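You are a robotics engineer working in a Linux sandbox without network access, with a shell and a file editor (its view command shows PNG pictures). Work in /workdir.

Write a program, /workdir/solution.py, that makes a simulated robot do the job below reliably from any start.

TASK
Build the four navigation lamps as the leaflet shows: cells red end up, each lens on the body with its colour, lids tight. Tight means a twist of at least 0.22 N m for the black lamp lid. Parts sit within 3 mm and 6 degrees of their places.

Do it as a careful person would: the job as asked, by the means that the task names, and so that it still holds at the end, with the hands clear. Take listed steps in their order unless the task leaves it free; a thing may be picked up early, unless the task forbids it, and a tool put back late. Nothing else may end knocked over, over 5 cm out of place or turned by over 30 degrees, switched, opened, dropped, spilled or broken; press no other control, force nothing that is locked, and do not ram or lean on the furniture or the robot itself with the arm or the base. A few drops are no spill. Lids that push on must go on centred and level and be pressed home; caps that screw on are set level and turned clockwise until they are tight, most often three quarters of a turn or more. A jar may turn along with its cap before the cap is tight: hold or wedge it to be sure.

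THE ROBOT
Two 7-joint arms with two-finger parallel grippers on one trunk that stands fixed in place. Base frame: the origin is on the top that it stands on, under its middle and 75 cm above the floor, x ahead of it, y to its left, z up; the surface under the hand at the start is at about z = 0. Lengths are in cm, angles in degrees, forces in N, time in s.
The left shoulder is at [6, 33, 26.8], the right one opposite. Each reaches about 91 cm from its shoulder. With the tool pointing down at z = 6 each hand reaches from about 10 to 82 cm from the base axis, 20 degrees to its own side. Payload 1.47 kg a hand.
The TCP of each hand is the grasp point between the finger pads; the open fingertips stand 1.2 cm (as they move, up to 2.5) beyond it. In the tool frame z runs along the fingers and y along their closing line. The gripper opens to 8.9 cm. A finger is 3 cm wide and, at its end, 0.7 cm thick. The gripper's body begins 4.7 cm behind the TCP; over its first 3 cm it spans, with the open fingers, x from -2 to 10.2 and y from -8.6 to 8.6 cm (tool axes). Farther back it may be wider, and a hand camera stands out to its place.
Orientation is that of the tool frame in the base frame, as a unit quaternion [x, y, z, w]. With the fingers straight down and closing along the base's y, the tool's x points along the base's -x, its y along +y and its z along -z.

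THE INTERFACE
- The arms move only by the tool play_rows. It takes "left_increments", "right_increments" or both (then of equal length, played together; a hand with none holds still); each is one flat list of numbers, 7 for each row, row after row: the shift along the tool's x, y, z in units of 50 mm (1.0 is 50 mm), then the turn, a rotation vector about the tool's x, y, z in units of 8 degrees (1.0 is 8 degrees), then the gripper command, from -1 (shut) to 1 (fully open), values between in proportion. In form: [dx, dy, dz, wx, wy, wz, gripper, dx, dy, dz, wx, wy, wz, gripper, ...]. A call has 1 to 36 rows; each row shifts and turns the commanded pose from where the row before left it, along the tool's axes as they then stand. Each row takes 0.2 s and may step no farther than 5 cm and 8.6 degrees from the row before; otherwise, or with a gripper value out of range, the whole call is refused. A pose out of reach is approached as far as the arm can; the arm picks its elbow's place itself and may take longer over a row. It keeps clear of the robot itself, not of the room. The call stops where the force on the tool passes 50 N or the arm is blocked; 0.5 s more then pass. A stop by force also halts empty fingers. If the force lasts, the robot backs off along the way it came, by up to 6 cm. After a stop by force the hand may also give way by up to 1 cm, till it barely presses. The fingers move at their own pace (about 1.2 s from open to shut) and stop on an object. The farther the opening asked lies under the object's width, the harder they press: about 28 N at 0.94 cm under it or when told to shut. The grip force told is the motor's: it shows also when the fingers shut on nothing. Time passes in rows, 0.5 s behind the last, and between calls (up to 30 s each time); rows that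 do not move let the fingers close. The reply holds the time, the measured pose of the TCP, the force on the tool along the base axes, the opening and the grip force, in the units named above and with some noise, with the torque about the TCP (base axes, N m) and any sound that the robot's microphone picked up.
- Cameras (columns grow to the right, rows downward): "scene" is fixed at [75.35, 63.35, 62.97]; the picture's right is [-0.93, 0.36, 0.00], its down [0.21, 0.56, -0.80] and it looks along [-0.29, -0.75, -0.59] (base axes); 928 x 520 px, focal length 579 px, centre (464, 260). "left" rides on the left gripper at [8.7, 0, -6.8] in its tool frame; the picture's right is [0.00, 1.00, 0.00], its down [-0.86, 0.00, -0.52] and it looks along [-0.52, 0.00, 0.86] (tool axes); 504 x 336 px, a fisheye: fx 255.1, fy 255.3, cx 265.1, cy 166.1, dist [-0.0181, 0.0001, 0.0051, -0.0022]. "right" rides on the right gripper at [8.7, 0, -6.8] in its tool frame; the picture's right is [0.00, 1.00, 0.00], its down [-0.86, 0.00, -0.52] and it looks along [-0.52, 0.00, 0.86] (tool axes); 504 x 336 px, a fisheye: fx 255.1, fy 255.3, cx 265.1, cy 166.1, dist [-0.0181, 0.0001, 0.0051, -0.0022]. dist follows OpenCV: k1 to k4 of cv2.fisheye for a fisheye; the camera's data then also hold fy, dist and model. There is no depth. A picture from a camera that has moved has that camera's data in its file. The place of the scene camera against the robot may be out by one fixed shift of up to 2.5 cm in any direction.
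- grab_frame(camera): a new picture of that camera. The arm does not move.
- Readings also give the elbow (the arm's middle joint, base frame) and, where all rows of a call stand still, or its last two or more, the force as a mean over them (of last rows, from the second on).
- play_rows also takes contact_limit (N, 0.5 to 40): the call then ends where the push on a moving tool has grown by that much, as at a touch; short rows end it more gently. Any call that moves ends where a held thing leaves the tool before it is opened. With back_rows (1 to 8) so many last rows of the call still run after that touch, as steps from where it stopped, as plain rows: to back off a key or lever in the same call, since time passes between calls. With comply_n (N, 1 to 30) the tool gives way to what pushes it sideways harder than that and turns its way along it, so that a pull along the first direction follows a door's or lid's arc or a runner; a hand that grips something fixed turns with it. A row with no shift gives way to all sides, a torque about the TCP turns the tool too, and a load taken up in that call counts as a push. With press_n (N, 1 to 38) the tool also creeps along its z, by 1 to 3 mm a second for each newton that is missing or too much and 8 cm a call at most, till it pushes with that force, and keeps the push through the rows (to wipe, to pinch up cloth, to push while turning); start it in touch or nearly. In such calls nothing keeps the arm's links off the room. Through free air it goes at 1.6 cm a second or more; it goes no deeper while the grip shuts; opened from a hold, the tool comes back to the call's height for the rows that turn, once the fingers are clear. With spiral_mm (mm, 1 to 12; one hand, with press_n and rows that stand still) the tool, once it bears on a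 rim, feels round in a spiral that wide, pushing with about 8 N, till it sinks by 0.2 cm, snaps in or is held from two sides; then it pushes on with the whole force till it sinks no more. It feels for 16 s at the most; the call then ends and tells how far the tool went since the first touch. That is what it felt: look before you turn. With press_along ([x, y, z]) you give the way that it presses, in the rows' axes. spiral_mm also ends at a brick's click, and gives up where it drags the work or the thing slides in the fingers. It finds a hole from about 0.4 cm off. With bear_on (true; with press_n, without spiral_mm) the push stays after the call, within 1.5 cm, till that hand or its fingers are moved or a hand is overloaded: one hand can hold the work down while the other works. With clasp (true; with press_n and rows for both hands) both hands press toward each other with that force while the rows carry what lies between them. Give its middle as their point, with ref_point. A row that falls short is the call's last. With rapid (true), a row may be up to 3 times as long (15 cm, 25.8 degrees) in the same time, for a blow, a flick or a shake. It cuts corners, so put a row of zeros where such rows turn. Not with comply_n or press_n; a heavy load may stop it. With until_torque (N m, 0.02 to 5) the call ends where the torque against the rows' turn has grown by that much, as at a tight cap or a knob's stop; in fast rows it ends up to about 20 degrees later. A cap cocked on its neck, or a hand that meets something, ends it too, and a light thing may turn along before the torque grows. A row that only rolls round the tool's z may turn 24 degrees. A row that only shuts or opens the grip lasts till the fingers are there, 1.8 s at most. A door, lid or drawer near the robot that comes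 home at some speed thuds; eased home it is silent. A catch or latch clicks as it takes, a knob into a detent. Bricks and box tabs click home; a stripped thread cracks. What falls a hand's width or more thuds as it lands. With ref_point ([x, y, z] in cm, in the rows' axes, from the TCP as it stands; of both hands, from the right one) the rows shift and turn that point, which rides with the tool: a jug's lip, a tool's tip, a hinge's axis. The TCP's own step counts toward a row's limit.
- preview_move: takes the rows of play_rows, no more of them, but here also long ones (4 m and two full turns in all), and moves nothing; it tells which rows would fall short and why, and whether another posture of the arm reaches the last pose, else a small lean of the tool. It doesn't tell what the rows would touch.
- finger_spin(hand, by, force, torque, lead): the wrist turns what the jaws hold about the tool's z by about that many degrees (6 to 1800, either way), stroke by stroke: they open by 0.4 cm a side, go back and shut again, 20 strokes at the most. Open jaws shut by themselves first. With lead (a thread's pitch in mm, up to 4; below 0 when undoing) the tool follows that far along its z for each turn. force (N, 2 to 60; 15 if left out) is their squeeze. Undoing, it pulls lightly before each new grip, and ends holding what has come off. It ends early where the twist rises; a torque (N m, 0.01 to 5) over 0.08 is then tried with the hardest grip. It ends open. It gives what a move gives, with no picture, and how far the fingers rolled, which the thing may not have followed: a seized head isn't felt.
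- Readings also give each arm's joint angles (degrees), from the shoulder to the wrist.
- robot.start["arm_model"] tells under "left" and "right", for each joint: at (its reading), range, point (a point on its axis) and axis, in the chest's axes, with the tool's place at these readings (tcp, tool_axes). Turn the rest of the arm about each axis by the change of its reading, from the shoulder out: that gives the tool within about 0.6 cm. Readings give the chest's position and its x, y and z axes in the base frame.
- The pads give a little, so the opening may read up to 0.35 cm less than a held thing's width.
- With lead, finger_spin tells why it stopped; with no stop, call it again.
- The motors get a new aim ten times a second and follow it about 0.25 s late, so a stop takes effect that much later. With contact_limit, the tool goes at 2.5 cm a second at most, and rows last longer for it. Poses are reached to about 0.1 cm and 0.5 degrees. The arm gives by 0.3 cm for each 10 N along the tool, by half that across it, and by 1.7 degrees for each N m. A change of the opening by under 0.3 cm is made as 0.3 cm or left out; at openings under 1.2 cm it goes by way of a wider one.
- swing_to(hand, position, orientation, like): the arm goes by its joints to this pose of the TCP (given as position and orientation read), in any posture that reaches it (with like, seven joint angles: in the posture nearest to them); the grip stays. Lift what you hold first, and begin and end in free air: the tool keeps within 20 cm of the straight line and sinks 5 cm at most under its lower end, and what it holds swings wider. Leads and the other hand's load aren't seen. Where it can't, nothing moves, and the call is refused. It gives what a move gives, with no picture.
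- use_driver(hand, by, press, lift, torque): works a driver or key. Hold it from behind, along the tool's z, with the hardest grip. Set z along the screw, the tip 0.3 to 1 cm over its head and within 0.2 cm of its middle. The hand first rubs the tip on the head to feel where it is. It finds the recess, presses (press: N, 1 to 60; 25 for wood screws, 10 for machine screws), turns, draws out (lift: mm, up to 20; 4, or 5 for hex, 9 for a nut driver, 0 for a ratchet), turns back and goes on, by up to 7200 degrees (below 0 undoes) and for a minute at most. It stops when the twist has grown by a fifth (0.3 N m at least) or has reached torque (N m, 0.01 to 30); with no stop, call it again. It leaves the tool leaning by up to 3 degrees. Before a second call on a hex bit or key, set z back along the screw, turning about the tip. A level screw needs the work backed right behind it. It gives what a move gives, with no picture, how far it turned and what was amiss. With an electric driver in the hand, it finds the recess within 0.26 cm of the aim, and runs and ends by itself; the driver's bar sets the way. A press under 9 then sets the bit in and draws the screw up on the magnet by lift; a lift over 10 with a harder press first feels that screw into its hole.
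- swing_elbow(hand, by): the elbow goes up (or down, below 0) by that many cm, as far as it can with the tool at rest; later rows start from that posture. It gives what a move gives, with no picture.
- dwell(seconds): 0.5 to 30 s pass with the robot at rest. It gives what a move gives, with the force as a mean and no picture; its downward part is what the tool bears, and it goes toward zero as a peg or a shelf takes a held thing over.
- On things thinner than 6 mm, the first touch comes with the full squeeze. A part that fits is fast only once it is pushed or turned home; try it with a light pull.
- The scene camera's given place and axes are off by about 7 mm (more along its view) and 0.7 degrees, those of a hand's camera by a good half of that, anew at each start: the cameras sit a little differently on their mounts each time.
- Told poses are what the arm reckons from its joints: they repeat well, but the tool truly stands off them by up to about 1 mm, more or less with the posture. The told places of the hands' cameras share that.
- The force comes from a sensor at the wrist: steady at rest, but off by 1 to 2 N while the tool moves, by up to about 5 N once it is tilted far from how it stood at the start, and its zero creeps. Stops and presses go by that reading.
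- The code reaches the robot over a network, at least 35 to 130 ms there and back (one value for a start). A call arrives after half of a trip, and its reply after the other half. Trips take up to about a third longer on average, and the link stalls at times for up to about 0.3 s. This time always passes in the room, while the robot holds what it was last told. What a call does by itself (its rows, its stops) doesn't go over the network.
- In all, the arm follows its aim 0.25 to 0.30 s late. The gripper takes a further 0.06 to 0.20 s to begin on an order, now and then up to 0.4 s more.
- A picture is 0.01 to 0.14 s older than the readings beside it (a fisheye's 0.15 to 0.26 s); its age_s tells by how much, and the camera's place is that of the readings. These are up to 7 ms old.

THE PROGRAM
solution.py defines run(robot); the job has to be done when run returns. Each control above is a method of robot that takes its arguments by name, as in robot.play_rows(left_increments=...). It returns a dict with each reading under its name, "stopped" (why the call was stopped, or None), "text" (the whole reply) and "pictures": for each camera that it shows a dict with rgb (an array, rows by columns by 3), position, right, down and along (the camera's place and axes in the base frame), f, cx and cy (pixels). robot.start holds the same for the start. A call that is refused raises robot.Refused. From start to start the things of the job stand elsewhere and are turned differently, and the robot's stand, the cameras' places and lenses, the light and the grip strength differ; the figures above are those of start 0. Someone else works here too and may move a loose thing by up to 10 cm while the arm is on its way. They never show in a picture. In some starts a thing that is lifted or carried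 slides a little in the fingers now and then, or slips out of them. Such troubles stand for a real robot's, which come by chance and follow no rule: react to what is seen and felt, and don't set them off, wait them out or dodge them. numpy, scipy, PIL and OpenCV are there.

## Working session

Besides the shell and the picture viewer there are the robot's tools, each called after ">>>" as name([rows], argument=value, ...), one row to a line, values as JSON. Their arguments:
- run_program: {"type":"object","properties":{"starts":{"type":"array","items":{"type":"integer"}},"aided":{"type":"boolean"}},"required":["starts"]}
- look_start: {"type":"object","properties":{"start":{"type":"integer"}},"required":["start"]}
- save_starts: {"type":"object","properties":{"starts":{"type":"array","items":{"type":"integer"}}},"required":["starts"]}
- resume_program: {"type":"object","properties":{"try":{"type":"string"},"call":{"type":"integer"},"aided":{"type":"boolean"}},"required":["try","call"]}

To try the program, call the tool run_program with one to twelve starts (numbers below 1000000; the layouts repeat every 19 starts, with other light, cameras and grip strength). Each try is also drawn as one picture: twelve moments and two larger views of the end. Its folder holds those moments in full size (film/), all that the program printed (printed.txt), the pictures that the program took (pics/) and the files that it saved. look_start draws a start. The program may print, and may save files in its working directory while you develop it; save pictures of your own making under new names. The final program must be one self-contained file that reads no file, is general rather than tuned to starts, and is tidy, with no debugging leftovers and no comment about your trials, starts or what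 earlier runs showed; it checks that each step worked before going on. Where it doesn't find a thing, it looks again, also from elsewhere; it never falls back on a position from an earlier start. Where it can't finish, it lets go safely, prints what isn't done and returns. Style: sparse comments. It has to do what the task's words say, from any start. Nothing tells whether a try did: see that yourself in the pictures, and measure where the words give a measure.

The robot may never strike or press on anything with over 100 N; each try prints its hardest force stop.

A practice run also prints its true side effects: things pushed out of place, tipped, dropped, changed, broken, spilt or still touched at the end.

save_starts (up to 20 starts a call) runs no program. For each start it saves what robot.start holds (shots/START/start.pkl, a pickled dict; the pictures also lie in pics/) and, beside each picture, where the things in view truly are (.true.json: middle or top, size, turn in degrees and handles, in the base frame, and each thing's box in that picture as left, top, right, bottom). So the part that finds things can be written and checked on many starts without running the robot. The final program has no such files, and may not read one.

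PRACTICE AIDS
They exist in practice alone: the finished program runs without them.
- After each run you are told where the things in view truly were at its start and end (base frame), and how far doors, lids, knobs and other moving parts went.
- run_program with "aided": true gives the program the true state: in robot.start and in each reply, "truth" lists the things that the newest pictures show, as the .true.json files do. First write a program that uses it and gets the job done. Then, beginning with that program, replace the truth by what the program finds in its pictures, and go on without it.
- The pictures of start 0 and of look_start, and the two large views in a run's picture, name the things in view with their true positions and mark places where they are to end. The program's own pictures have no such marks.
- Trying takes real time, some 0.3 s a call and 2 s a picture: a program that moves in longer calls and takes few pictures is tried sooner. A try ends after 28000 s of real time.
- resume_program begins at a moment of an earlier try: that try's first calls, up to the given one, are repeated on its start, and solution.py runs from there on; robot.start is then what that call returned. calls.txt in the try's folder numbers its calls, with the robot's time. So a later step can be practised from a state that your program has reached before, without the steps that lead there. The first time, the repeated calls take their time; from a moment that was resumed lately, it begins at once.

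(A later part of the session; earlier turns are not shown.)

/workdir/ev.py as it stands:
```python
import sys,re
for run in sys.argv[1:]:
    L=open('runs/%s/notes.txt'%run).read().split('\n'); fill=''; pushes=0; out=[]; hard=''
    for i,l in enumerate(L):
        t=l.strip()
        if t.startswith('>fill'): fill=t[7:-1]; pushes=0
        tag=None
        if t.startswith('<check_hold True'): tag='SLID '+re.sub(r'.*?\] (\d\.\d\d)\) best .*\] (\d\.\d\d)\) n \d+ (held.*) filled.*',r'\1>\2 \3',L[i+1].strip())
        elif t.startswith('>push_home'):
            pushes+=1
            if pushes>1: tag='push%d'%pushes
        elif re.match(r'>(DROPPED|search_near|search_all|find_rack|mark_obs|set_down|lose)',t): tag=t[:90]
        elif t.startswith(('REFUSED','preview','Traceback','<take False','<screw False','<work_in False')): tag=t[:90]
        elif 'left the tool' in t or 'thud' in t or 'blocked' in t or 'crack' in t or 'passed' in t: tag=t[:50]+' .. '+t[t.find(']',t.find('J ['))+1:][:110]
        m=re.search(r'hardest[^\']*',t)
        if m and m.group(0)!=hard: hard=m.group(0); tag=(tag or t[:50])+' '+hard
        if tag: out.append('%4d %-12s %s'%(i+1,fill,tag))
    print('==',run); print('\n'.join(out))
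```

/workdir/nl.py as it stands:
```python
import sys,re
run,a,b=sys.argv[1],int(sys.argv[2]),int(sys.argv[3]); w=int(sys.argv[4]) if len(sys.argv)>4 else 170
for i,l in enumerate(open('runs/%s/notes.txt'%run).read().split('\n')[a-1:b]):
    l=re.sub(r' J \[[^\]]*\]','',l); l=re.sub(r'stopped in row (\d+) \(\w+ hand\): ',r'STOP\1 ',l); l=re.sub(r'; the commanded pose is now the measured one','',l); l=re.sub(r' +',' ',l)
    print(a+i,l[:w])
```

```bash
cd /workdir; python leaf2.py 028 2>&1 | tail -12 | cut -c1-220; cat src/d_plan.py src/e_job.py
```

```text
028_start233 L5 still
028_start234 L6 still
028_start235 L7 still
028_start236 L8 still
028_start237 L9 still
028_start238 L10 still
028_start239 L11 still
028_start243 L15 29s:0.5 73s:0.5 98s:0.7 155s:0.5 195s:0.7 277s:0.5 350s:0.7 488s:1.3 627s:0.7 818s:45.2 901s:4.9


# ---------------------------------------------------------------- planning

# slack: how far above the pose the fingers may come to rest on something and still be shut.
Grasp = namedtuple("Grasp", "arm part pose opening slack")
CRUISE = 12.6
DETOUR = 12.0
MOST_LEAN = {"cell": 7.0, "ring": 26.0, "lens": 26.0, "lid": 3.5}


def cheapest_first(options, extra):
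    """Yields (cost, option) in order; extra gives the share of the cost that is slow to reckon."""
    heap = [(cost, i, False, option) for i, (cost, option) in enumerate(options) if cost < HOPELESS]
    heapq.heapify(heap)
    while heap:
        cost, i, whole, option = heapq.heappop(heap)
        if not whole:
            heapq.heappush(heap, (cost + extra(option), i, True, option))
        elif cost < HOPELESS:
            yield cost, option


def frame_of(part):
    """The direction from which a part is taken, the point to pinch, and the room below that point."""
    shape = part.shape
    if not part.lies:
        top = part.axis * np.sign(part.axis[2])
        return top, part.centre + top * (shape.height - shape.bite) / 2, shape.height - shape.bite / 2 - 0.24
    top = unit(UP - part.axis[2] * part.axis)
    return top, part.centre + part.axis * max(shape.height / 2 - 1.2, 0), shape.radius - 0.2


def grasp_pose(part, yaw, pitch, slide):
    top, pinch, room = frame_of(part)
    axes = tipping(UP, top) @ pointing_down(pinch, yaw, pitch).axes
    pinch = pinch + slide * (part.axis if part.lies else axes[:, 0])
    cos, sin, _ = heading(abs(pitch))
    bite = part.shape.bite / 2
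    aside = 0.0 if room - 1.5 * sin > bite * cos else np.clip(pitch / 25, -1, 1)
    bite = min(bite, (room - (1.5 - abs(aside)) * sin) / cos)
    return Pose(pinch - axes @ (-aside, 0, fingertip(2 * part.radius) - bite), axes)


def approaches(part):
    """Yaw, pitch and offset along the pads for taking the part, each with a cost."""
    if part.lies:
        slides = (0, 1.1, -1.1) + (-2.3, -3.4) * (part.height > 4)
        for yaw in np.degrees(np.arctan2(part.axis[1], part.axis[0])) + np.array([0, 180]):
            yield from ((yaw, pitch, 0, 0) for pitch in (-35, 52, 60))
            for skew, pitch, slide in itertools.product((0, -16, 16), (0, -16, 16), slides):
                yield yaw + skew, pitch, slide, abs(skew) / 3 + abs(pitch) / 8 + abs(slide)
        return
    for yaw in range(0, 360, 15):
        yield from ((yaw, 0, slide, 4 * abs(slide)) for slide in (0, -1.0, 1.0))
        if yaw % 30 == 0:
            yield from ((yaw, pitch, 0, abs(pitch) / 8) for pitch in (12, -12, 24, -24))
            yield from ((yaw, pitch, 0, 0) for pitch in (-35, 52, 60) if part.axis[2] < 0)


def lean_of(held):
    """The pitch of the tool at which the held part is upright."""
    return float(np.degrees(np.arctan2(held.axis[0], -held.axis[2])))


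def resting_pitch(held):
    """The pitch at which to set the held part down, and by how many right angles it is then off upright."""
    lean = lean_of(held)
    return next((lean - 90 * tip, abs(tip)) for tip in (0, 1, -1, 2, -2) if -42 < lean - 90 * tip < 63)


def holding(held, foot, yaw):
    """The pose of the hand that has the held part above this point, upright if it can."""
    pitch, tip = resting_pitch(held)
    axes = pointing_down(foot, yaw, pitch).axes
    axis = axes @ held.axis
    axes = tipping(axis, axis * (1, 1, 0) if tip == 1 else (1 - tip) * UP) @ axes
    return Pose(foot + (held.radius if tip == 1 else held.height / 2) * UP - axes @ held.centre, axes)


def cruising(pose, held=None):
    """The pose raised till the fingers and their load clear the posts."""
    low = -2.5 * pose.axes[2, 2] + 1.5 * abs(pose.axes[2, 0]) + 3.0 * abs(pose.axes[2, 1])
    if held:
        load = held.to_world(Pose(np.zeros(3), pose.axes))
        low = max(low, load.drop - load.centre[2])
    return at_height(pose, max(CRUISE + low, pose.at[2]))


def seat_point(rack, seat):
    return rack.spot(*seat[1:]) + SHAPES[seat[0]].seat * UP


def fits_directly(held):
    centred = held.kind != "lid" or abs(held.centre[0]) < 0.5
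    return centred and abs(lean_of(held)) < MOST_LEAN[held.kind]


def grasps(bench, arms, parts, seat, relief=None):
    """Ways to take one of the parts with a view to that seat, cheapest first."""
    options, reliefs, target = [], {}, seat_point(bench.rack, seat)
    for part in parts:
        for yaw, pitch, slide, cost in approaches(part):
            pose = grasp_pose(part, yaw, pitch, slide)
            held = part.to_tool(pose)
            gaps = (1.8,) if abs(held.axis[1]) > 0.1 else (1.8, 0.9)
            slacks = (0,) if pitch else (0, 0.85 if part.lies else 0.6)
            for arm in arms:
                onward = DETOUR * (1 + 1.5 * resting_pitch(held)[1])
                if fits_directly(held):
                    there = arm.azimuth(Pose(target, DOWN)) + (180 if pitch >= 0 else 0)
                    onward = min(onward, arm.stretch(cruising(holding(held, target, there), held)))
                total = cost + onward + arm.strain(pose) + max(arm.stretch(cruising(pose, held)) - arm.stretch(pose), 0)
                total += 6 * abs(pose.axes[2, 1]) + 1.5 * (arm is not arms[0]) + max(-arm.sign * pose.at[1], 0) / 6
                options += [(total + 2 * (gap < 1) + 10 * (slack > 0), Grasp(arm, part, pose, 2 * part.radius + gap, slack))
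                            for gap in gaps for slack in slacks]

    def hindrance(grasp):
        arm, part, pose, opening, slack = grasp
        if part not in reliefs:
            reliefs[part] = relief or Relief(bench, bench.solids(part))
        repeats = sum(20 * (old.pose.axes[:, 1] @ pose.axes[:, 1]) ** 4 + 4 * (old.arm is arm)
                      + 4 * (np.trace(old.pose.axes.T @ pose.axes) > 2.9) for old in bench.failures_at(part) if slack < old.slack)
        return reliefs[part].crowding(arm, shifted(pose, slack * UP), opening) + 50 * np.tanh(repeats / 50)

    return cheapest_first(options, hindrance)


def seatings(bench, arm, seat):
    """Yaws at which the arm may put its load into that seat, best first."""
    rack, held, foot = bench.rack, arm.held, seat_point(bench.rack, seat)
    if not fits_directly(held):
        return iter(())
    relief = Relief(bench, [s for s in bench.solids() if np.linalg.norm((s.centre - rack.spot(seat[1]))[:2]) > 2])
    now, options = arm.bearing(arm.aim), []
    for yaw in (rack.yaw, rack.yaw + 180) if held.kind == "cell" else range(0, 360, 15):
        pose = cruising(holding(held, foot, yaw), held)
        if held.kind == "lid":
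            options.append((arm.stretch(pose) + abs(arm.bearing(pose) - 130) / 30 + HOPELESS * (arm.bearing(pose) > 145), yaw))
        else:
            options.append((arm.strain(pose) + abs(arm.bearing(pose) - now) / 200, yaw))
    ranked = cheapest_first(options, lambda yaw: relief.crowding(arm, holding(held, foot, yaw), 2 * held.radius + 1.4))
    return (yaw for cost, yaw in ranked if cost < 2 * DETOUR)


def resting_places(bench, arm, arms, seat):
    """Poses in which to set the load down on a free, level spot, so as to take it better from there."""
    held, relief = arm.held, Relief(bench, bench.solids())
    size = max(held.radius, held.height / 2 * (resting_pitch(held)[1] == 1))
    ground = bench.ground
    level = cv2.dilate(relief.height, disc(size + 1.5)) - cv2.erode(ground, disc(size + 1.5)) < 0.05
    roomy = cv2.dilate(relief.height, disc(size + 3.5)) < PLATE_TOP + 0.3
    inland = cv2.erode(bench.free.astype(np.uint8), disc(size + 4.0), borderValue=0) > 0
    spots = (GRID + ground[..., None] * UP)[::8, ::8][(level & roomy & inland)[::8, ::8]]
    target = seat_point(bench.rack, seat)
    taker = min(arms, key=lambda a: a.stretch(cruising(Pose(target, DOWN))))
    if arm.stretch(Pose(target * (1, 1, 0) + 19 * UP, DOWN)) < 4:
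        taker = arm

    def awkwardness(spot):
        hand = Pose(spot + 12 * UP, DOWN)
        return arm.stretch(hand) + taker.stretch(hand) + (np.linalg.norm(spot - arm.aim.at) + np.linalg.norm(spot - target)) / 20

    options = []
    for spot in sorted(spots, key=awkwardness)[:60]:
        for yaw in range(0, 360, 30):
            pose = holding(held, spot, yaw)
            options.append((awkwardness(spot) + arm.strain(pose) + arm.stretch(cruising(pose, held)), pose))

    def onward(pose):
        part = held.to_world(pose)
        cost = relief.crowding(arm, shifted(pose, abs(pose.axes[2, 0]) * 1.2 * UP), 2 * held.radius + 1.4)
        if part.lies and cost < DETOUR:
            cost += next(grasps(bench, [arm], [part], seat, relief), (HOPELESS,))[0] - DETOUR
        return cost

    return (pose for _, pose in cheapest_first(options, onward))


# ---------------------------------------------------------------- the job

# Viewpoints of the left hand (x, y, z, yaw, pitch); the right hand takes their mirror images.
SURVEY = ((38, 40, 26, 180, 0), (34, 32, 26, 110, 10), (54, 42, 25, -100, 10), (64, 32, 23, 180, 10),
          (58, 20, 25, 90, 10), (44, 18, 25, 60, 0), (50, 6, 24, 170, 0))
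LID_TORQUE = 0.36
# How far above its seat a part may be let go: cells and rings slide the rest, lids are screwed down.
LET_GO_ABOVE = {"cell": 1.6, "ring": 1.6, "lens": 0.22, "lid": 0.8}
# Offsets along the tool's x and y at which a part that bears on a rim is tried again.
NUDGES = ([0 * UP] * 2 + [0.14 * heading(way) for way in (0, 180, 60, 240, 120, 300)]
          + [0.28 * heading(way) for way in (0, 180, 45, 225, 135, 315, 90, 270)])


class GiveUp(Exception):
    pass


class Job:
    def __init__(self, robot):
        self.robot = robot
        self.arms = [Arm(robot, "right"), Arm(robot, "left")]
        self.bench = Bench([arm.shoulder for arm in self.arms])
        self.rack = self.bench.rack

    # ---- getting about

    def use(self, arm):
        """The arm at work is the first of the two; the other one waits at its own side."""
        if arm is not self.arms[0]:
            self.park(self.arms[0])
            self.arms.reverse()

    def park(self, arm):
        self.travel(arm, arm.facing(WAITING * (1, arm.sign, 1)), rest=0)

    def route(self, arm, goal):
        """Waypoints up, across and down that keep the hand and its load above all on the way."""
        relief, points = Relief(self.bench, self.bench.solids()), hand_points(round(max(arm.opening, arm.width), 1))
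        if arm.held:
            points = np.concatenate([points, arm.held.rims()])
        start, end = cruising(arm.aim, arm.held), cruising(goal, arm.held)
        for _ in range(3):
            across = arm.path([start, end], 2.5)[len(arm.path([start], 2.5)) - 1:]
            lack = max(relief.depth(placed(pose, points))[-1] for pose in across) + 0.5
            if lack <= 0:
                break
            start, end = (at_height(p, max(p.at[2], min(start.at[2], end.at[2]) + lack + 1.0)) for p in (start, end))
        return [start] * (2 if start.at[2] > arm.aim.at[2] + 0.5 else 0) + [end] * (2 if end.at[2] > goal.at[2] + 0.5 else 0) + [goal]

    def travel(self, arm, goal, rest=2, then=()):
        postures = arm.postures(self.route(arm, goal) + list(then))
        if postures:
            sag = 1.5 if np.abs(postures[0] - arm.joints).max() < 45 else 5.5
            arm.go(at_height(arm.aim, max(arm.aim.at[2], cruising(at_height(arm.aim, 0), arm.held).at[2] + sag)))
            for joints in postures:
                arm.swing(joints)
        arm.go(*self.route(arm, goal), rest=rest)
        if arm.stopped and not arm.dropped:
            arm.go(shifted(arm.aim, 4.0 * UP))
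            arm.read(self.robot.swing_elbow(hand=arm.side, by=20))
            arm.go(*self.route(arm, at_height(goal, max(goal.at[2], arm.aim.at[2]))), goal, rest=rest)

    def view(self, arm, pose):
        self.travel(arm, pose)
        return arm.look()

    # ---- finding things

    def sweep(self, arm, twist=0):
        self.use(arm)
        arm.opening = WIDE
        return [self.view(arm, pointing_down((x, y * arm.sign, z), (yaw + twist) * arm.sign, pitch))
                for x, y, z, yaw, pitch in SURVEY]

    def calibrate(self, arm, shots):
        """Finds the rack, and on it the camera's colour cast and the error of its mount."""
        if self.rack.search(shots, known=self.rack.colours[0] is not None) < 0.4:
            return []
        close = [self.view(arm, arm.facing(self.rack.origin + z * UP, bearing * arm.sign, pitch))
                 for bearing, z, pitch in ((110, 15.5, 0), (35, 17, 20), (-35, 16, -15), (-110, 15.5, 0))]
        self.rack.balance(close)
        if self.rack.fit(close + shots[-1:], (8, 6, 4, 3, 2, 1.5, 1.5), calibrate=True) < 0.7:
            arm.camera.__init__()
            return []
        self.rack.read_colours(close)
        return close

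    def survey(self):
        self.park(self.arms[1])
        shots = []
        for arm in list(self.arms):
            for twist in (0, 25, -10):
                wide = self.sweep(arm, twist)
                close = self.calibrate(arm, wide)
                if close:
                    break
            else:
                raise GiveUp("the rack was not found")
            shots += wide + close
        self.bench.map_ground(shots)
        self.bench.spot_wanted(shots)
        self.bench.map_holder(shots)

    def look_round(self, arm, point):
        """Pictures of a place from three sides."""
        self.use(arm)
        arm.opening = WIDE
        span = GRID[self.bench.table][:, 1]
        point = np.array([np.clip(point[0], 34, 66), np.clip(point[1], span.min() + 14, span.max() - 14), 22.0])
        while arm.stretch(Pose(point, DOWN)) > 1 and np.linalg.norm(point - arm.shoulder) > 40:
            point -= unit(point - arm.shoulder) * (1, 1, 0)
        first = np.sign(arm.bearing(arm.aim)) or 1
        poses = [arm.facing(point, bearing * first) for bearing in (110, 0, -110)]
        return [self.view(arm, shifted(pose, 2.0 * pose.axes[:, 0])) for pose in poses]

    def search_near(self, arm, point):
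        shots = self.look_round(arm, point)
        if np.linalg.norm((point - self.rack.origin)[:2]) < 16:
            self.find_rack(arm, shots)
        self.bench.forget_gone(shots)
        self.bench.spot_wanted(shots, np.linalg.norm(GRID[..., :2] - point[:2], axis=-1) < 24)

    def search_all(self, twist):
        shots = [shot for arm in list(self.arms) for shot in self.sweep(arm, twist)]
        self.bench.forget_gone(shots)
        self.bench.spot_wanted(shots)

    def sight_rack(self, shots, reaches=(4, 2.5, 1.5, 1.5)):
        before = self.rack.origin, self.rack.yaw
        if self.rack.fit(shots, reaches) > 0.62:
            return True
        self.rack.origin, self.rack.yaw = before
        return False

    def find_rack(self, arm, shots):
        before = self.rack.origin, self.rack.yaw
        for attempt in range(3):
            if self.sight_rack(shots):
                return
            if self.rack.search(shots, known=True) > 0.3 and self.sight_rack(shots, (8, 6, 4, 3, 2, 1.5)):
                return
            self.rack.origin, self.rack.yaw = before
            shots = shots[-3:] + [self.view(arm, arm.facing(before[0] * (1, 1, 0) + (-4, 0, 24 + attempt), bearing))
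                                  for bearing in (-90 + 20 * attempt, 20 * attempt, 90)]
        raise GiveUp("the rack was lost from sight")

    # ---- handling

    def refine(self, part, shots):
        """The part's pose from fresh pictures, or None if it isn't there."""
        solids = self.bench.solids(part)
        new, agree = fit_part(part, shots, solids, fine=(3.0, 2.0, 1.5, 1.5), shift=0.3, tilt=5.0)
        if agree < 0.6:
            new, agree = locate(part, shots, solids)
        new = right_way(new, shots, solids)
        if agree < 0.45 or any(views and score < 0.25 for score, views in (likeness(new, [shot], solids) for shot in shots)):
            return None
        if angle(new.axis, UP) < 6:
            new = fit_part(new.moved(new.centre, UP), shots, solids, fine=(1.5, 1.5), tilt=0.01)[0]
        part.centre, part.axis = new.centre, new.axis
        return part

    def close_up(self, grasp):
        """Pictures of the part from the side and from just above the grasp; none if the scene has changed."""
        arm, part, pose, arm.opening, _ = grasp
        side = -np.sign(arm.bearing(pose) - arm.bearing(arm.aim)) or 1
        side *= 1 if abs(arm.bearing(pose) + 70 * side) < 125 else -1
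        aside = arm.facing(cruising(Pose(part.centre + 6 * UP, DOWN)).at, arm.bearing(pose) + 70 * side)
        if arm.stretch(aside) > 3.5:
            aside = cruising(Pose(pose.at + 4 * UP, turn(pose.axes[:, 2], -50 * side) @ pose.axes))
        first = self.view(arm, aside)
        gone = self.bench.forget_gone([first])
        if gone:
            self.search_near(arm, gone[0].centre)
            return []
        clear = Relief(self.bench, self.bench.solids()).depth(placed(pose, hand_points(round(arm.opening, 1))))[-1] + 0.3
        return [first, self.view(arm, shifted(pose, max(frame_of(part)[1][2] + 6.5 - pose.at[2], clear) * UP))]

    def take(self, grasp):
        """Looks at the part, feels its way down, grips and lifts it; tells whether it is in the hand."""
        arm, part, pose, opening, slack = grasp
        planned, shots = replace(part), self.close_up(grasp)
        if not shots:
            return False
        if not self.refine(part, shots):
            return self.lose(grasp)
        if np.linalg.norm(part.centre - planned.centre) > 0.6 or angle(part.axis, planned.axis) > 9:
            return False
        back, before, tilt = arm.aim, part.centre, tipping(planned.axis, part.axis)
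        pose = Pose(part.centre + tilt @ (pose.at - planned.centre), tilt @ pose.axes)
        arm.go(at_height(pose, back.at[2] - 0.5), pose, step=0.5, rest=2, contact_limit=4)
        short = arm.pose.at - pose.at
        if short[2] > slack + (0.22 if arm.stopped else 0.45) or np.linalg.norm(short[:2]) > 0.5:
            self.bench.failures.append(grasp._replace(slack=max(short[2] - 0.2, slack + 0.02)))
            arm.go(back)
            return False
        there = self.refine(part, shots + [arm.look()]) and np.linalg.norm(part.centre - before) < 0.35
        if there:
            arm.grip(0.0)
        if not (there and -0.5 < arm.width - 2 * part.radius < 0.3):
            arm.grip(opening)
            arm.go(back)
            return self.lose(grasp)
        held = part.to_tool(arm.pose)
        arm.held = held.moved(held.centre * (1, 0, 1), held.axis * (1, 0, 1))
        self.bench.parts.remove(part)
        arm.taken_at = arm.pose
        arm.go(shifted(arm.aim, 2.5 * UP), step=1.5)
        return self.still_held(arm)

    def lose(self, grasp):
        self.bench.failures.append(grasp._replace(slack=np.inf))
        self.bench.parts.remove(grasp.part)
        self.search_near(grasp.arm, grasp.part.centre)
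        return False

    def still_held(self, arm):
        if arm.width > 2 * arm.held.radius - 0.5 and not arm.dropped:
            return True
        where, arm.held = arm.pose.at, None
        arm.opening = 0.0
        arm.go(cruising(arm.aim))
        self.search_near(arm, where)
        return False

    def check_hold(self, arm, shot):
        """Measures how the load sits in the fingers; tells whether it has slid or swung there."""
        was, shot.load = shot.load, None
        now = shot.load = fit_load(was, shot, self.bench.solids())
        arm.held = now.to_tool(arm.pose)
        return np.linalg.norm(now.foot - was.foot) > 0.25 or angle(now.axis, was.axis) > 3

    def let_go(self, arm):
        arm.grip(2 * arm.held.radius + 1.3)
        part, arm.held = arm.held.to_world(arm.pose), None
        arm.go(shifted(arm.aim, 4.0 * UP), step=2.5, rest=2)
        return part

    def set_down(self, arm, seat):
        """Puts the load on a free spot, or else back where it was, from where it can be taken anew."""
        places = itertools.islice(resting_places(self.bench, arm, self.arms, seat), 0, 60, 3)
        pose = next((p for p in places if arm.reaches(cruising(arm.aim, arm.held), cruising(p, arm.held), p)), arm.taken_at)
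        foot, yaw = arm.held.to_world(pose), swing_and_yaw(pose.axes)[1]
        foot = foot.centre - foot.drop * UP
        self.travel(arm, shifted(pose, 2.5 * UP))
        if not self.still_held(arm):
            return
        if self.check_hold(arm, arm.look()):
            pose = holding(arm.held, foot, yaw)
            arm.go(shifted(pose, 2.0 * UP))
        arm.go(shifted(pose, -0.5 * UP), step=0.25, contact_limit=2.5)
        if self.still_held(arm):
            part = self.let_go(arm)
            self.bench.parts.append(part.moved(part.centre * (1, 1, 0) + (foot[2] + part.drop) * UP))

    def line_up(self, arm, seat):
        """Brings the load over its seat and measures both; gives the hand's yaw, or None if this grip won't do."""
        for attempt in range(5):
            for yaw in itertools.islice(seatings(self.bench, arm, seat), 3):
                pose = holding(arm.held, seat_point(self.rack, seat), yaw)
                if arm.reaches(cruising(arm.aim, arm.held), cruising(pose, arm.held), pose):
                    break
            else:
                return None
            strokes = [arm.facing(pose.at, -150)] if seat[0] == "lid" else []
            self.travel(arm, cruising(pose, arm.held), then=[pose] + strokes)
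            if not self.still_held(arm):
                return None
            shot, spot = arm.look(), seat_point(self.rack, seat)
            slid = self.check_hold(arm, shot)
            if not self.sight_rack([shot]):
                self.find_rack(arm, [shot])
            elif np.linalg.norm(seat_point(self.rack, seat) - spot) < 1.0 and (not slid or attempt > 1):
                return self.rack.yaw + 180 * round((yaw - self.rack.yaw) / 180) if seat[0] == "cell" else yaw
        return None

    def push_home(self, arm, pose):
        """Lowers the load gently to that pose, or till it touches."""
        above = shifted(pose, (arm.held.shape.entry - arm.held.shape.seat + 0.5) * UP)
        if arm.pose.at[2] < above.at[2]:
            arm.go(at_height(arm.aim, above.at[2]), step=1.0)
        arm.go(at_height(above, arm.aim.at[2]), above, step=0.5, rest=2, contact_limit=5)
        if not arm.stopped:
            miss = (above.at - arm.pose.at) * (1, 1, 0)
            miss *= np.linalg.norm(miss) > 0.04
            arm.go(shifted(above, miss - 0.2 * UP), shifted(pose, miss - 0.2 * UP), step=0.35, contact_limit=5)

    def work_in(self, arm, seat, yaw):
        """Gets the load into its seat, trying next to the aim while it bears on a rim; tells whether it went in."""
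        def is_in():
            return arm.held.to_world(arm.pose).foot[2] < seat_point(self.rack, seat)[2] + LET_GO_ABOVE[seat[0]]

        for nudge in NUDGES:
            pose = holding(arm.held, seat_point(self.rack, seat), yaw)
            self.push_home(arm, shifted(pose, turn(UP, yaw) @ nudge))
            if not self.still_held(arm):
                return False
            if not is_in():
                shot = arm.look()
                self.check_hold(arm, shot)
                self.sight_rack([shot])
            if is_in():
                return True
        arm.go(cruising(arm.aim, arm.held), step=2.0)
        return False

    def screw(self, arm, seat):
        """Turns the lid down in long strokes, then tightens it; tells whether it came tight on its thread."""
        lid, turned = SHAPES["lid"], 0.0
        for stroke in range(3):
            start = arm.bearing(arm.pose)
            arm.play([arm.row(spin=(0, 0, 24))] * int((start + 150) / 24), press_n=2.5, until_torque=0.3)
            turned += start - arm.bearing(arm.pose)
            last = arm.stopped or stroke == 2
            arm.grip(2 * lid.radius + 1.0)
            rise = lid.height - lid.bite + fingertip(2 * lid.radius) + max(0.3 - turned / 3600, 0)
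            arm.go(Pose(seat_point(self.rack, seat) + rise * UP, tipping(arm.aim.axes[:, 2], -UP) @ arm.aim.axes))
            arm.roll((70 if last else 140) - arm.bearing(arm.pose))
            if last:
                break
            arm.grip(0.0)
        for _ in range(2):
            arm.read(self.robot.finger_spin(hand=arm.side, by=max(1400 - turned, 400), force=30, torque=LID_TORQUE, lead=1.0))
            turned += arm.reply["fingers rolled"]
            tight = "torque asked" in (arm.stopped or "")
            if tight:
                break
        if tight and turned > 540:
            return True
        arm.read(self.robot.finger_spin(hand=arm.side, by=-min(turned, 1200) - 200, force=30, lead=-1.0))
        return False

    def confirm(self, arm, seat, part):
        """Checks in pictures that the part sits in its seat; otherwise it counts as loose again."""
        shots, reaches = [arm.look()], (3.0, 2.0, 1.5)
        coarse, fine, least = (reaches, (), 0.3) if part.kind == "cell" else ((), reaches, 0.6)
        for bearing in (70, -70, None):
            self.sight_rack(shots)
            want, solids = self.rack.seated(seat, part.colour), self.rack.around(seat)
            got, agree = fit_part(want, shots, solids, coarse, fine, (0.05, 0.05, 0.2), 2.0)
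            if agree >= least and np.linalg.norm(got.centre - want.centre) < 0.25 and angle(got.axis, UP) < 4:
                self.rack.filled[seat] = part.colour
                return
            if bearing:
                shots.append(self.view(arm, arm.facing(cruising(Pose(want.centre, DOWN)).at, bearing)))
        self.bench.spot_on_lamps(shots, part.kind, part.colour)
        if any(wanted[:2] == (part.kind, part.colour) for wanted in self.bench.wanted()):
            self.search_near(arm, want.centre)

    def insert(self, arm, seat):
        """Puts the load into its seat; it stays in the hand if that can't be done from this grip."""
        yaw = self.line_up(arm, seat)
        if yaw is None or not self.work_in(arm, seat, yaw):
            return
        if seat[0] == "lid" and not self.screw(arm, seat):
            self.bench.parts.append(self.let_go(arm))
        else:
            self.confirm(arm, seat, self.let_go(arm))

    def choose(self, parts, seat):
        """The best grasp that is in reach, with its arm made the one at work."""
        for _, grasp in itertools.islice(grasps(self.bench, self.arms, parts, seat), 12):
            self.use(grasp.arm)
            if grasp.arm.reaches(cruising(grasp.arm.aim), cruising(grasp.pose), grasp.pose):
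                return grasp
        return None

    def fill(self, seat):
        kind, lamp, _ = seat
        colour = self.rack.colours[lamp] if kind == "lens" else None
        searches, self.bench.failures = 0, []
        for _ in range(20):
            parts = [part for part in self.bench.parts if part.kind == kind and colour in (None, part.colour)]
            grasp = self.choose([part for part in parts if self.rack.bears(part)] or parts, seat)
            if grasp:
                if self.take(grasp):
                    self.insert(grasp.arm, seat)
                if grasp.arm.held:
                    self.set_down(grasp.arm, seat)
            elif searches < 2:
                self.bench.failures *= not searches
                self.bench.parts = [part for part in self.bench.parts if part not in parts]
                for part in parts:
                    self.search_near(min(self.arms, key=lambda a: np.linalg.norm(a.shoulder - part.centre)), part.centre)
                if not parts:
                    self.search_all(20 * searches)
                searches += 1
            else:
                return
            if seat in self.rack.filled:
                return

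    def seats(self, kind):
        """The vacant seats for a kind of part, those farthest from these parts first."""
        places = [part.centre for part in self.bench.parts if part.kind == kind] or [self.rack.origin]
        arm = min(self.arms, key=lambda a: np.linalg.norm(a.shoulder - np.mean(places, 0)))
        return sorted(self.rack.vacant(kind), key=lambda seat: -np.linalg.norm(self.rack.spot(*seat[1:]) - arm.shoulder))

    def build(self):
        self.survey()
        for kind in SHAPES:
            while seats := self.seats(kind):
                for seat in seats:
                    self.fill(seat)
                if len(self.seats(kind)) == len(seats):
                    raise GiveUp(f"a {kind} could not be fitted")

    def wind_up(self):
        arm = self.arms[0]
        if arm.held:
            self.set_down(arm, self.seats(arm.held.kind)[0])
        self.park(arm)

    def undone(self):
        return ", ".join(f"{len(self.rack.vacant(kind))} x {kind}" for kind in SHAPES if self.rack.vacant(kind))


def run(robot):
    job = Job(robot)
    for stage in (job.build, job.wind_up):
        try:
            stage()
        except (GiveUp, robot.Refused) as reason:
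            print("Stopped:", reason)
    print(f"Not fitted: {job.undone()}" if job.undone() else "All four lamps are built.")
```

```bash
cd /workdir && cat leaf2.py; python ev.py 028_start243 028_start238 2>&1 | cut -c1-200 | head -70; ls runs/028_start243/film
```

```text
import cv2,glob,numpy as np,sys,json,re
# when did the leaflet move? tracks its printed face in the film frames
for run in [r for a in sys.argv[1:] for r in sorted(glob.glob('runs/%s*'%a))]:
    fs=sorted(glob.glob(run+'/film/[0-9]*s.png')); ims=[cv2.imread(f,0) for f in fs]
    c=json.load(open(sorted(glob.glob(run+'/pics/*scene.json'))[0])); R=np.array([c['right'],c['down'],c['along']]); 
    try: g=np.load(run+'/ground.npy')
    except: g=None
    if g is not None:
        i,j=np.nonzero((g>3)&(g<20)); P=np.c_[10+.25*i,-66+.25*j,g[i,j]]
    else:
        P=np.array([(x,y,(33-x)*1.8) for x in np.arange(22,31,.2) for y in np.arange(-10,14,.2)])
    q=(P-c['position'])@R.T; uv=(q[:,:2]/q[:,2:]*c['f']+(c['cx'],c['cy']))*ims[0].shape[1]/(2*c['cx'])
    m=np.zeros_like(ims[0]); cv2.fillConvexPoly(m,cv2.convexHull(uv.astype(np.int32)),255); m=cv2.erode(m,np.ones((15,15),np.uint8))
    p0=cv2.goodFeaturesToTrack(ims[0],200,0.02,4,mask=m); o=[]
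    if p0 is None: print(run,'none'); continue
    for f,im in zip(fs[1:],ims[1:]):
        p1,st,err=cv2.calcOpticalFlowPyrLK(ims[0],im,p0,None,winSize=(15,15)); ok=(st[:,0]>0)&(err[:,0]<np.percentile(err[st>0],40))
        o.append((f.split('_')[-1][:-4],np.median(np.linalg.norm((p1-p0)[ok,0],axis=1))))
    print(run[5:],'L%d'%(int(run.split('start')[1])%19),' '.join('%s:%.1f'%x for x in o) if o[-1][1]>0.4 else 'still')
== 028_start243
 339 (cell 1 1)   #179 r t290 P[49.94, -26.56, 10.85] y-165 l0 err [ ..  stopped in row 1 (right hand): the held thing left the tool; the commanded pose is now the measured one
 341 (cell 1 1)   >search_near (right [49.94, -26.56, 10.85])
 776 (lid 0 0)    push2
 849 (lid 2 0)    push2
 858 (lid 2 0)    push3
 867 (lid 2 0)    push4
 876 (lid 2 0)    push5
 885 (lid 2 0)    push6
1016 (lid 3 0)    push2
1025 (lid 3 0)    push3
1034 (lid 3 0)    push4
== 028_start238
 250 (cell 0 -1)  SLID 0.32>0.81 held cell[0.01, 0.01, 3.6]/[0.018, 0.01, -1.0]
 371 (cell 1 -1)  >set_down (right (cell 1 -1))
 408 (cell 1 -1)  >set_down (right (cell 1 -1))
 810 (lid 0 0)    push2
 819 (lid 0 0)    push3
 828 (lid 0 0)    push4
 837 (lid 0 0)    push5
 846 (lid 0 0)    push6
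 855 (lid 0 0)    push7
 864 (lid 0 0)    push8
 873 (lid 0 0)    push9
 882 (lid 0 0)    push10
 950 (lid 2 0)    push2
 959 (lid 2 0)    push3
 968 (lid 2 0)    push4
 977 (lid 2 0)    push5
 986 (lid 2 0)    push6
1113 (lid 3 0)    push2
1122 (lid 3 0)    push3
1131 (lid 3 0)    push4
1140 (lid 3 0)    push5
1149 (lid 3 0)    push6
1158 (lid 3 0)    push7
1167 (lid 3 0)    push8
1176 (lid 3 0)    push9
1185 (lid 3 0)    push10
1194 (lid 3 0)    push11
1203 (lid 3 0)    push12
00_0s.png
01_29s.png
02_73s.png
03_98s.png
04_155s.png
05_195s.png
06_277s.png
07_350s.png
08_488s.png
09_627s.png
10_818s.png
11_901s.png
```

View /workdir/runs/028_start243/film.png

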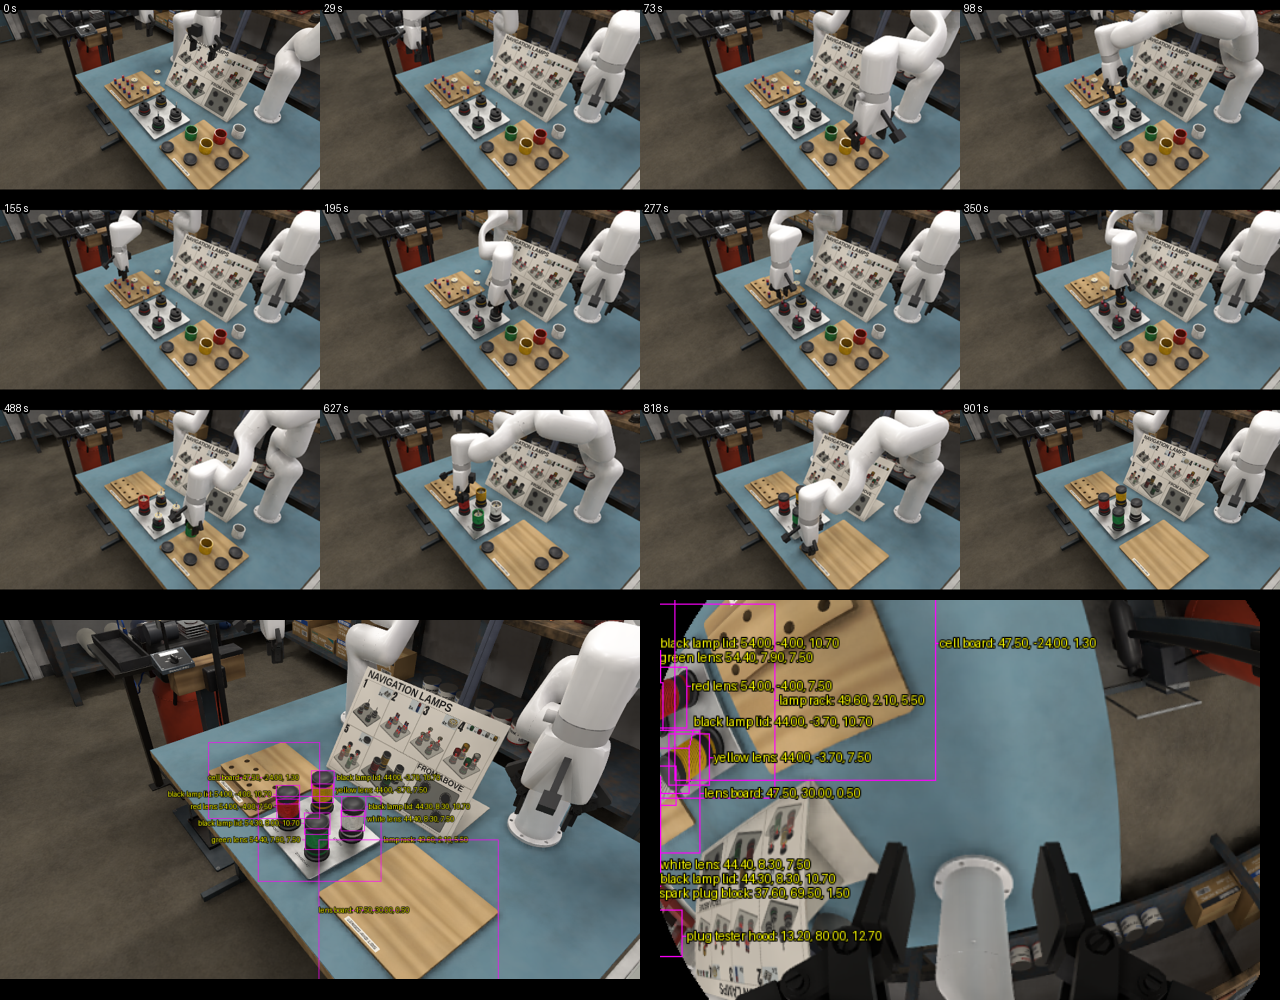

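```bash
cd /workdir && python nl.py 028_start238 795 850 | cut -c1-230; cat src/z_dev.py
```

```text
795  #386 shot115
796  >check_hold (left shot115)
797  <check_hold False
798  fits check_hold (lid[60.56, 1.42, 13.48]/[-0.002, 0.007, 1.0] 0.27) best (lid[60.57, 1.44, 13.57]/[-0.002, 0.003, 1.0] 0.50) n 6 held lid[-0.01, 0.03, 1.65]/[-0.0, -0.00
799  rack [55.59 7.46 0.04] 90.07 0.98
800  <line_up 285
801  >work_in (left (lid 0 0) 285)
802  >push_home (left P[60.57, 1.47, 12.09] y-75 l0)
803  #387 l t625 P[60.54, 1.49, 13.93] y-75 l0 err [-0.03 0.02 0.14] w 5.20 F [ 0.6 -0.2 0. ] 
804  #388 l t626 P[60.52, 1.52, 13.3] y-75 l0 err [-0.05 0.05 1.41] w 5.20 F [-0.3 0.7 0.4] STOP5 the force on the tool changed by as much as was asked; the commanded pose no
805  #389 shot116
806  >check_hold (left shot116)
807  <check_hold False
808  fits check_hold (lid[60.56, 1.52, 11.66]/[-0.003, 0.002, 1.0] 0.52) best (lid[60.56, 1.52, 11.61]/[-0.011, 0.025, 1.0] 0.54) n 6 held lid[-0.01, 0.04, 1.64]/[0.0, -0.006
809  rack [55.62 7.46 0.04] 90.01 1.00
810  >push_home (left P[60.59, 1.46, 12.08] y-75 l0)
811  #390 l t628 P[60.59, 1.45, 13.78] y-75 l0 err [ 0.07 -0.07 -0. ] w 5.20 F [ 0.3 -0.2 -0.2] 
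812  #391 l t629 P[60.65, 1.4, 13.78] y-75 l0 err [ 0.06 -0.06 -0. ] w 5.20 F [ 0.4 -0.2 -0.1] 
813  #392 l t630 P[60.55, 1.55, 13.29] y-75 l0 err [0.02 0.04 1.41] w 5.20 F [-0.3 0.9 0.6] STOP4 the force on the tool changed by as much as was asked; the commanded pose no
814  #393 shot117
815  >check_hold (left shot117)
816  <check_hold False
817  fits check_hold (lid[60.56, 1.54, 11.66]/[-0.006, 0.002, 1.0] 0.50) best (lid[60.56, 1.54, 11.71]/[0.002, -0.018, 1.0] 0.54) n 6 held lid[-0.01, 0.02, 1.63]/[0.001, -0.0
818  rack [55.62 7.46 0.04] 89.98 1.00
819  >push_home (left P[60.65, 1.33, 12.07] y-75 l1)
820  #394 l t632 P[60.57, 1.45, 13.79] y-75 l1 err [ 0.02 -0.1 0.02] w 5.20 F [ 0.1 -0.1 -0.3] 
821  #395 l t633 P[60.64, 1.23, 13.76] y-75 l1 err [-0.01 -0.1 -0.01] w 5.20 F [0.3 0.2 0.1] 
822  #396 l t634 P[60.65, 1.44, 13.39] y-75 l1 err [-0. 0. 1.52] w 5.20 F [-0.2 0.6 0.4] STOP4 the force on the tool changed by as much as was asked; the commanded pose now l
823  #397 shot118
824  >check_hold (left shot118)
825  <check_hold False
826  fits check_hold (lid[60.66, 1.43, 11.77]/[0.001, 0.002, 1.0] 0.52) best (lid[60.66, 1.43, 11.8]/[0.005, -0.008, 1.0] 0.56) n 6 held lid[-0.01, 0.02, 1.62]/[0.002, -0.011
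827  rack [55.62 7.45 0.05] 90.01 1.00
828  >push_home (left P[60.57, 1.6, 12.06] y-75 l1)
829  #398 l t635 P[60.75, 1.32, 13.85] y-75 l1 err [ 0.1 -0.12 0.09] w 5.20 F [0.3 0.2 0. ] 
830  #399 l t637 P[60.56, 1.51, 13.79] y-75 l1 err [-0.01 -0.09 0.03] w 5.20 F [ 0.4 -0.2 0. ] 
831  #400 l t638 P[60.68, 1.6, 13.33] y-75 l1 err [ 0.09 -0.09 1.47] w 5.20 F [-0.2 0.3 0.9] STOP4 the force on the tool changed by as much as was asked; the commanded pose n
832  #401 shot119
833  >check_hold (left shot119)
834  <check_hold False
835  fits check_hold (lid[60.67, 1.59, 11.69]/[0.004, 0.001, 1.0] 0.52) best (lid[60.67, 1.59, 11.69]/[0.004, 0.001, 1.0] 0.52) n 6 held lid[-0.01, 0.01, 1.64]/[0.0, -0.009, 
836  rack [55.6 7.47 0.05] 90.01 1.00
837  >push_home (left P[60.74, 1.45, 12.09] y-75 l1)
838  #402 l t639 P[60.62, 1.62, 13.83] y-75 l1 err [-0.06 0.02 0.04] w 5.20 F [ 0.4 0.2 -0.1] 
839  #403 l t641 P[60.68, 1.39, 13.82] y-75 l1 err [-0.06 -0.06 0.03] w 5.20 F [ 0.5 0. -0.3] 
840  #404 l t642 P[60.84, 1.45, 13.5] y-75 l1 err [ 0.04 -0.05 1.61] w 5.20 F [0.1 0.2 0.9] STOP4 the force on the tool changed by as much as was asked; the commanded pose no
841  #405 shot120
842  >check_hold (left shot120)
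843  <check_hold False
844  fits check_hold (lid[60.85, 1.44, 11.86]/[0.002, 0.0, 1.0] 0.54) best (lid[60.85, 1.44, 11.89]/[0.008, -0.014, 1.0] 0.56) n 6 held lid[-0.01, 0.02, 1.64]/[-0.0, -0.011, 
845  rack [55.6 7.46 0.06] 90.00 1.00
846  >push_home (left P[60.46, 1.5, 12.1] y-75 l1)
847  #406 l t643 P[60.74, 1.56, 13.81] y-75 l1 err [-0.1 0.11 0.01] w 5.20 F [0.5 0. 0. ] 
848  #407 l t645 P[60.37, 1.55, 13.85] y-75 l0 err [-0.09 0.05 0.05] w 5.20 F [ 0.5 -0.1 0.2] 
849  #408 l t646 P[60.5, 1.53, 13.2] y-75 l0 err [-0.05 0.07 1.3 ] w 5.20 F [ 0.4 0.4 -0.1] STOP5 the force on the tool changed by as much as was asked; the commanded pose no
850  #409 shot121


import pickle, time, traceback
LOG, NOTES = [], []
def note(*a):
    NOTES.append(' '.join(np.array2string(x, precision=2, suppress_small=True) if isinstance(x, np.ndarray) else ('%.2f' % x if isinstance(x, (float, np.floating)) else str(x)) for x in a))
Part.name = property(lambda p: p.colour + ' lens' if p.kind == 'lens' else p.kind)
def brief(x):
    if isinstance(x, Part): return '%s%s/%s' % (x.name, np.round(x.centre, 2).tolist(), np.round(x.axis, 3).tolist())
    if isinstance(x, Arm): return x.side
    if isinstance(x, Pose): return 'P%s y%.0f l%.0f' % (np.round(x.at, 2).tolist(), swing_and_yaw(x.axes)[1], angle(x.axes[:, 2], -UP))
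    if isinstance(x, Shot): return 'shot%d' % x.n
    if isinstance(x, (list, tuple)): return '(' + ' '.join(brief(y) for y in x) + ')'
    if isinstance(x, (float, np.floating)): return '%.2f' % x
    if isinstance(x, np.ndarray): return str(np.round(x, 2).tolist())
    return str(x)
FITS = []; CALLS = [0]; DEPTH = [0]; PHASE = ['']
def traced(cls, name):
    f = getattr(cls, name)
    def g(self, *a, **k):
        note(' ' * DEPTH[0] + '>' + name, brief(a)); DEPTH[0] += 1; old = PHASE[0]; PHASE[0] = name
        try: r = f(self, *a, **k)
        finally: DEPTH[0] -= 1; PHASE[0] = old
        if r is not None: note(' ' * DEPTH[0] + '<' + name, brief(r))
        if name in ('confirm', 'check_hold') and FITS:
            b = max(FITS, key=lambda f: f[1]); note(' ' * DEPTH[0] + ' fits', name, brief(FITS[0]), 'best', brief(b), 'n', len(FITS), 'held', brief(a[0].held), 'filled', len(self.rack.filled)); FITS.clear()
        if name in ('survey', 'search_near', 'search_all'): note('parts', brief(self.bench.parts), 'wanted', self.bench.wanted())
        return r
    setattr(cls, name, g)
for n in 'survey search_near search_all find_rack refine take lose check_hold set_down line_up work_in push_home insert screw confirm fill'.split():
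    if hasattr(Job, n): traced(Job, n)
_fit = fit_part
def fit_part(part, shots, *a, **k):
    r = _fit(part, shots, *a, **k)
    if PHASE[0] == 'refine': note(' ' * DEPTH[0] + 'fit', brief(r[0]), r[1])
    if PHASE[0] in ('check_hold', 'confirm'): FITS.append(r)
    return r
_rfit = Rack.fit
def rfit(self, *a, **k):
    r = _rfit(self, *a, **k); note(' ' * DEPTH[0] + 'rack', self.origin, self.yaw, r); return r
Rack.fit = rfit
_read = Arm.read
def read(self, reply, aim=None):
    r = _read(self, reply, aim)
    note(' ' * DEPTH[0] + '#%d' % CALLS[0], self.side[0], 't%.0f' % reply['time_s'], brief(self.pose), 'err', None if aim is None else self.pose.at - aim.at, 'w', self.width, 'F', self.force, 'J', [int(j) for j in self.joints], self.stopped or '',
         [l for l in reply['text'].split('\n') if l and not l.startswith(('left', 'right', 'chest', 'time', 'stopped', 'truth'))] or '')
    return r
Arm.read = read
_look = Arm.look
def look(self):
    s = _look(self); s.n = len(LOG); c = self.camera; job = JOB[0]
    pic = dict(rgb=s.raw.astype(np.uint8), position=s.told, right=s.told_axes[:, 0], down=s.told_axes[:, 1], along=s.told_axes[:, 2], f=s.focal[0], fy=s.focal[1], cx=s.middle[0], cy=s.middle[1], dist=s.dist[:4][::-1])
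    pic['rgb'] = CALLS[0]
    tup = lambda p: p and (p.kind, p.colour, p.centre.copy(), p.axis.copy())
    LOG.append(dict(side=self.side, tag=PHASE[0], pic=pic, pose=tuple(self.pose), w=self.width, truth=TRUTH[0], cam=(c.shift, c.twist, c.gains), held=tup(self.held),
                    rack=(job.rack.origin, job.rack.yaw, list(job.rack.colours), dict(job.rack.filled)), parts=[tup(p) for p in job.bench.parts]))
    note(' ' * DEPTH[0] + '#%d' % CALLS[0], 'shot%d' % s.n)
    return s
Arm.look = look
JOB, TRUTH = [None], [None]
_init = Job.__init__
def init(self, robot): JOB[0] = self; _init(self, robot)
Job.__init__ = init
class Counting:
    def __init__(s, r): s.r = r; s.start = r.start; s.Refused = r.Refused
    def __getattr__(s, n):
        f = getattr(s.r, n)
        def g(**k):
            CALLS[0] += 1
            try: r = f(**k)
            except s.Refused as e: note('REFUSED', n, e); raise
            if n == 'swing_to': note('SWING', np.array(k['like']))
            if n == 'grab_frame': TRUTH[0] = r.get('truth')
            if n == 'preview_move' and 'every row is in reach' not in r: note('preview', r['text'][:200])
            return r
        return g
_run = run
def run(robot):
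    try: _run(Counting(robot))
    except Exception: traceback.print_exc(); note(traceback.format_exc())
    open('notes.txt', 'w').write('\n'.join(NOTES) + '\n'); pickle.dump(LOG, open('log.pkl', 'wb')); np.save('ground.npy', JOB[0].bench.ground)
    T = '\n'.join(NOTES)
    print('filled', len(JOB[0].rack.filled), {n: T.count('>' + n) for n in 'take search_near search_all find_rack lose set_down push_home'.split()}, 'slid', T.count('<check_hold True'), 'left', T.count('left the tool'), 'swings', T.count('SWING'), 'cpu %.0f' % time.process_time())
```

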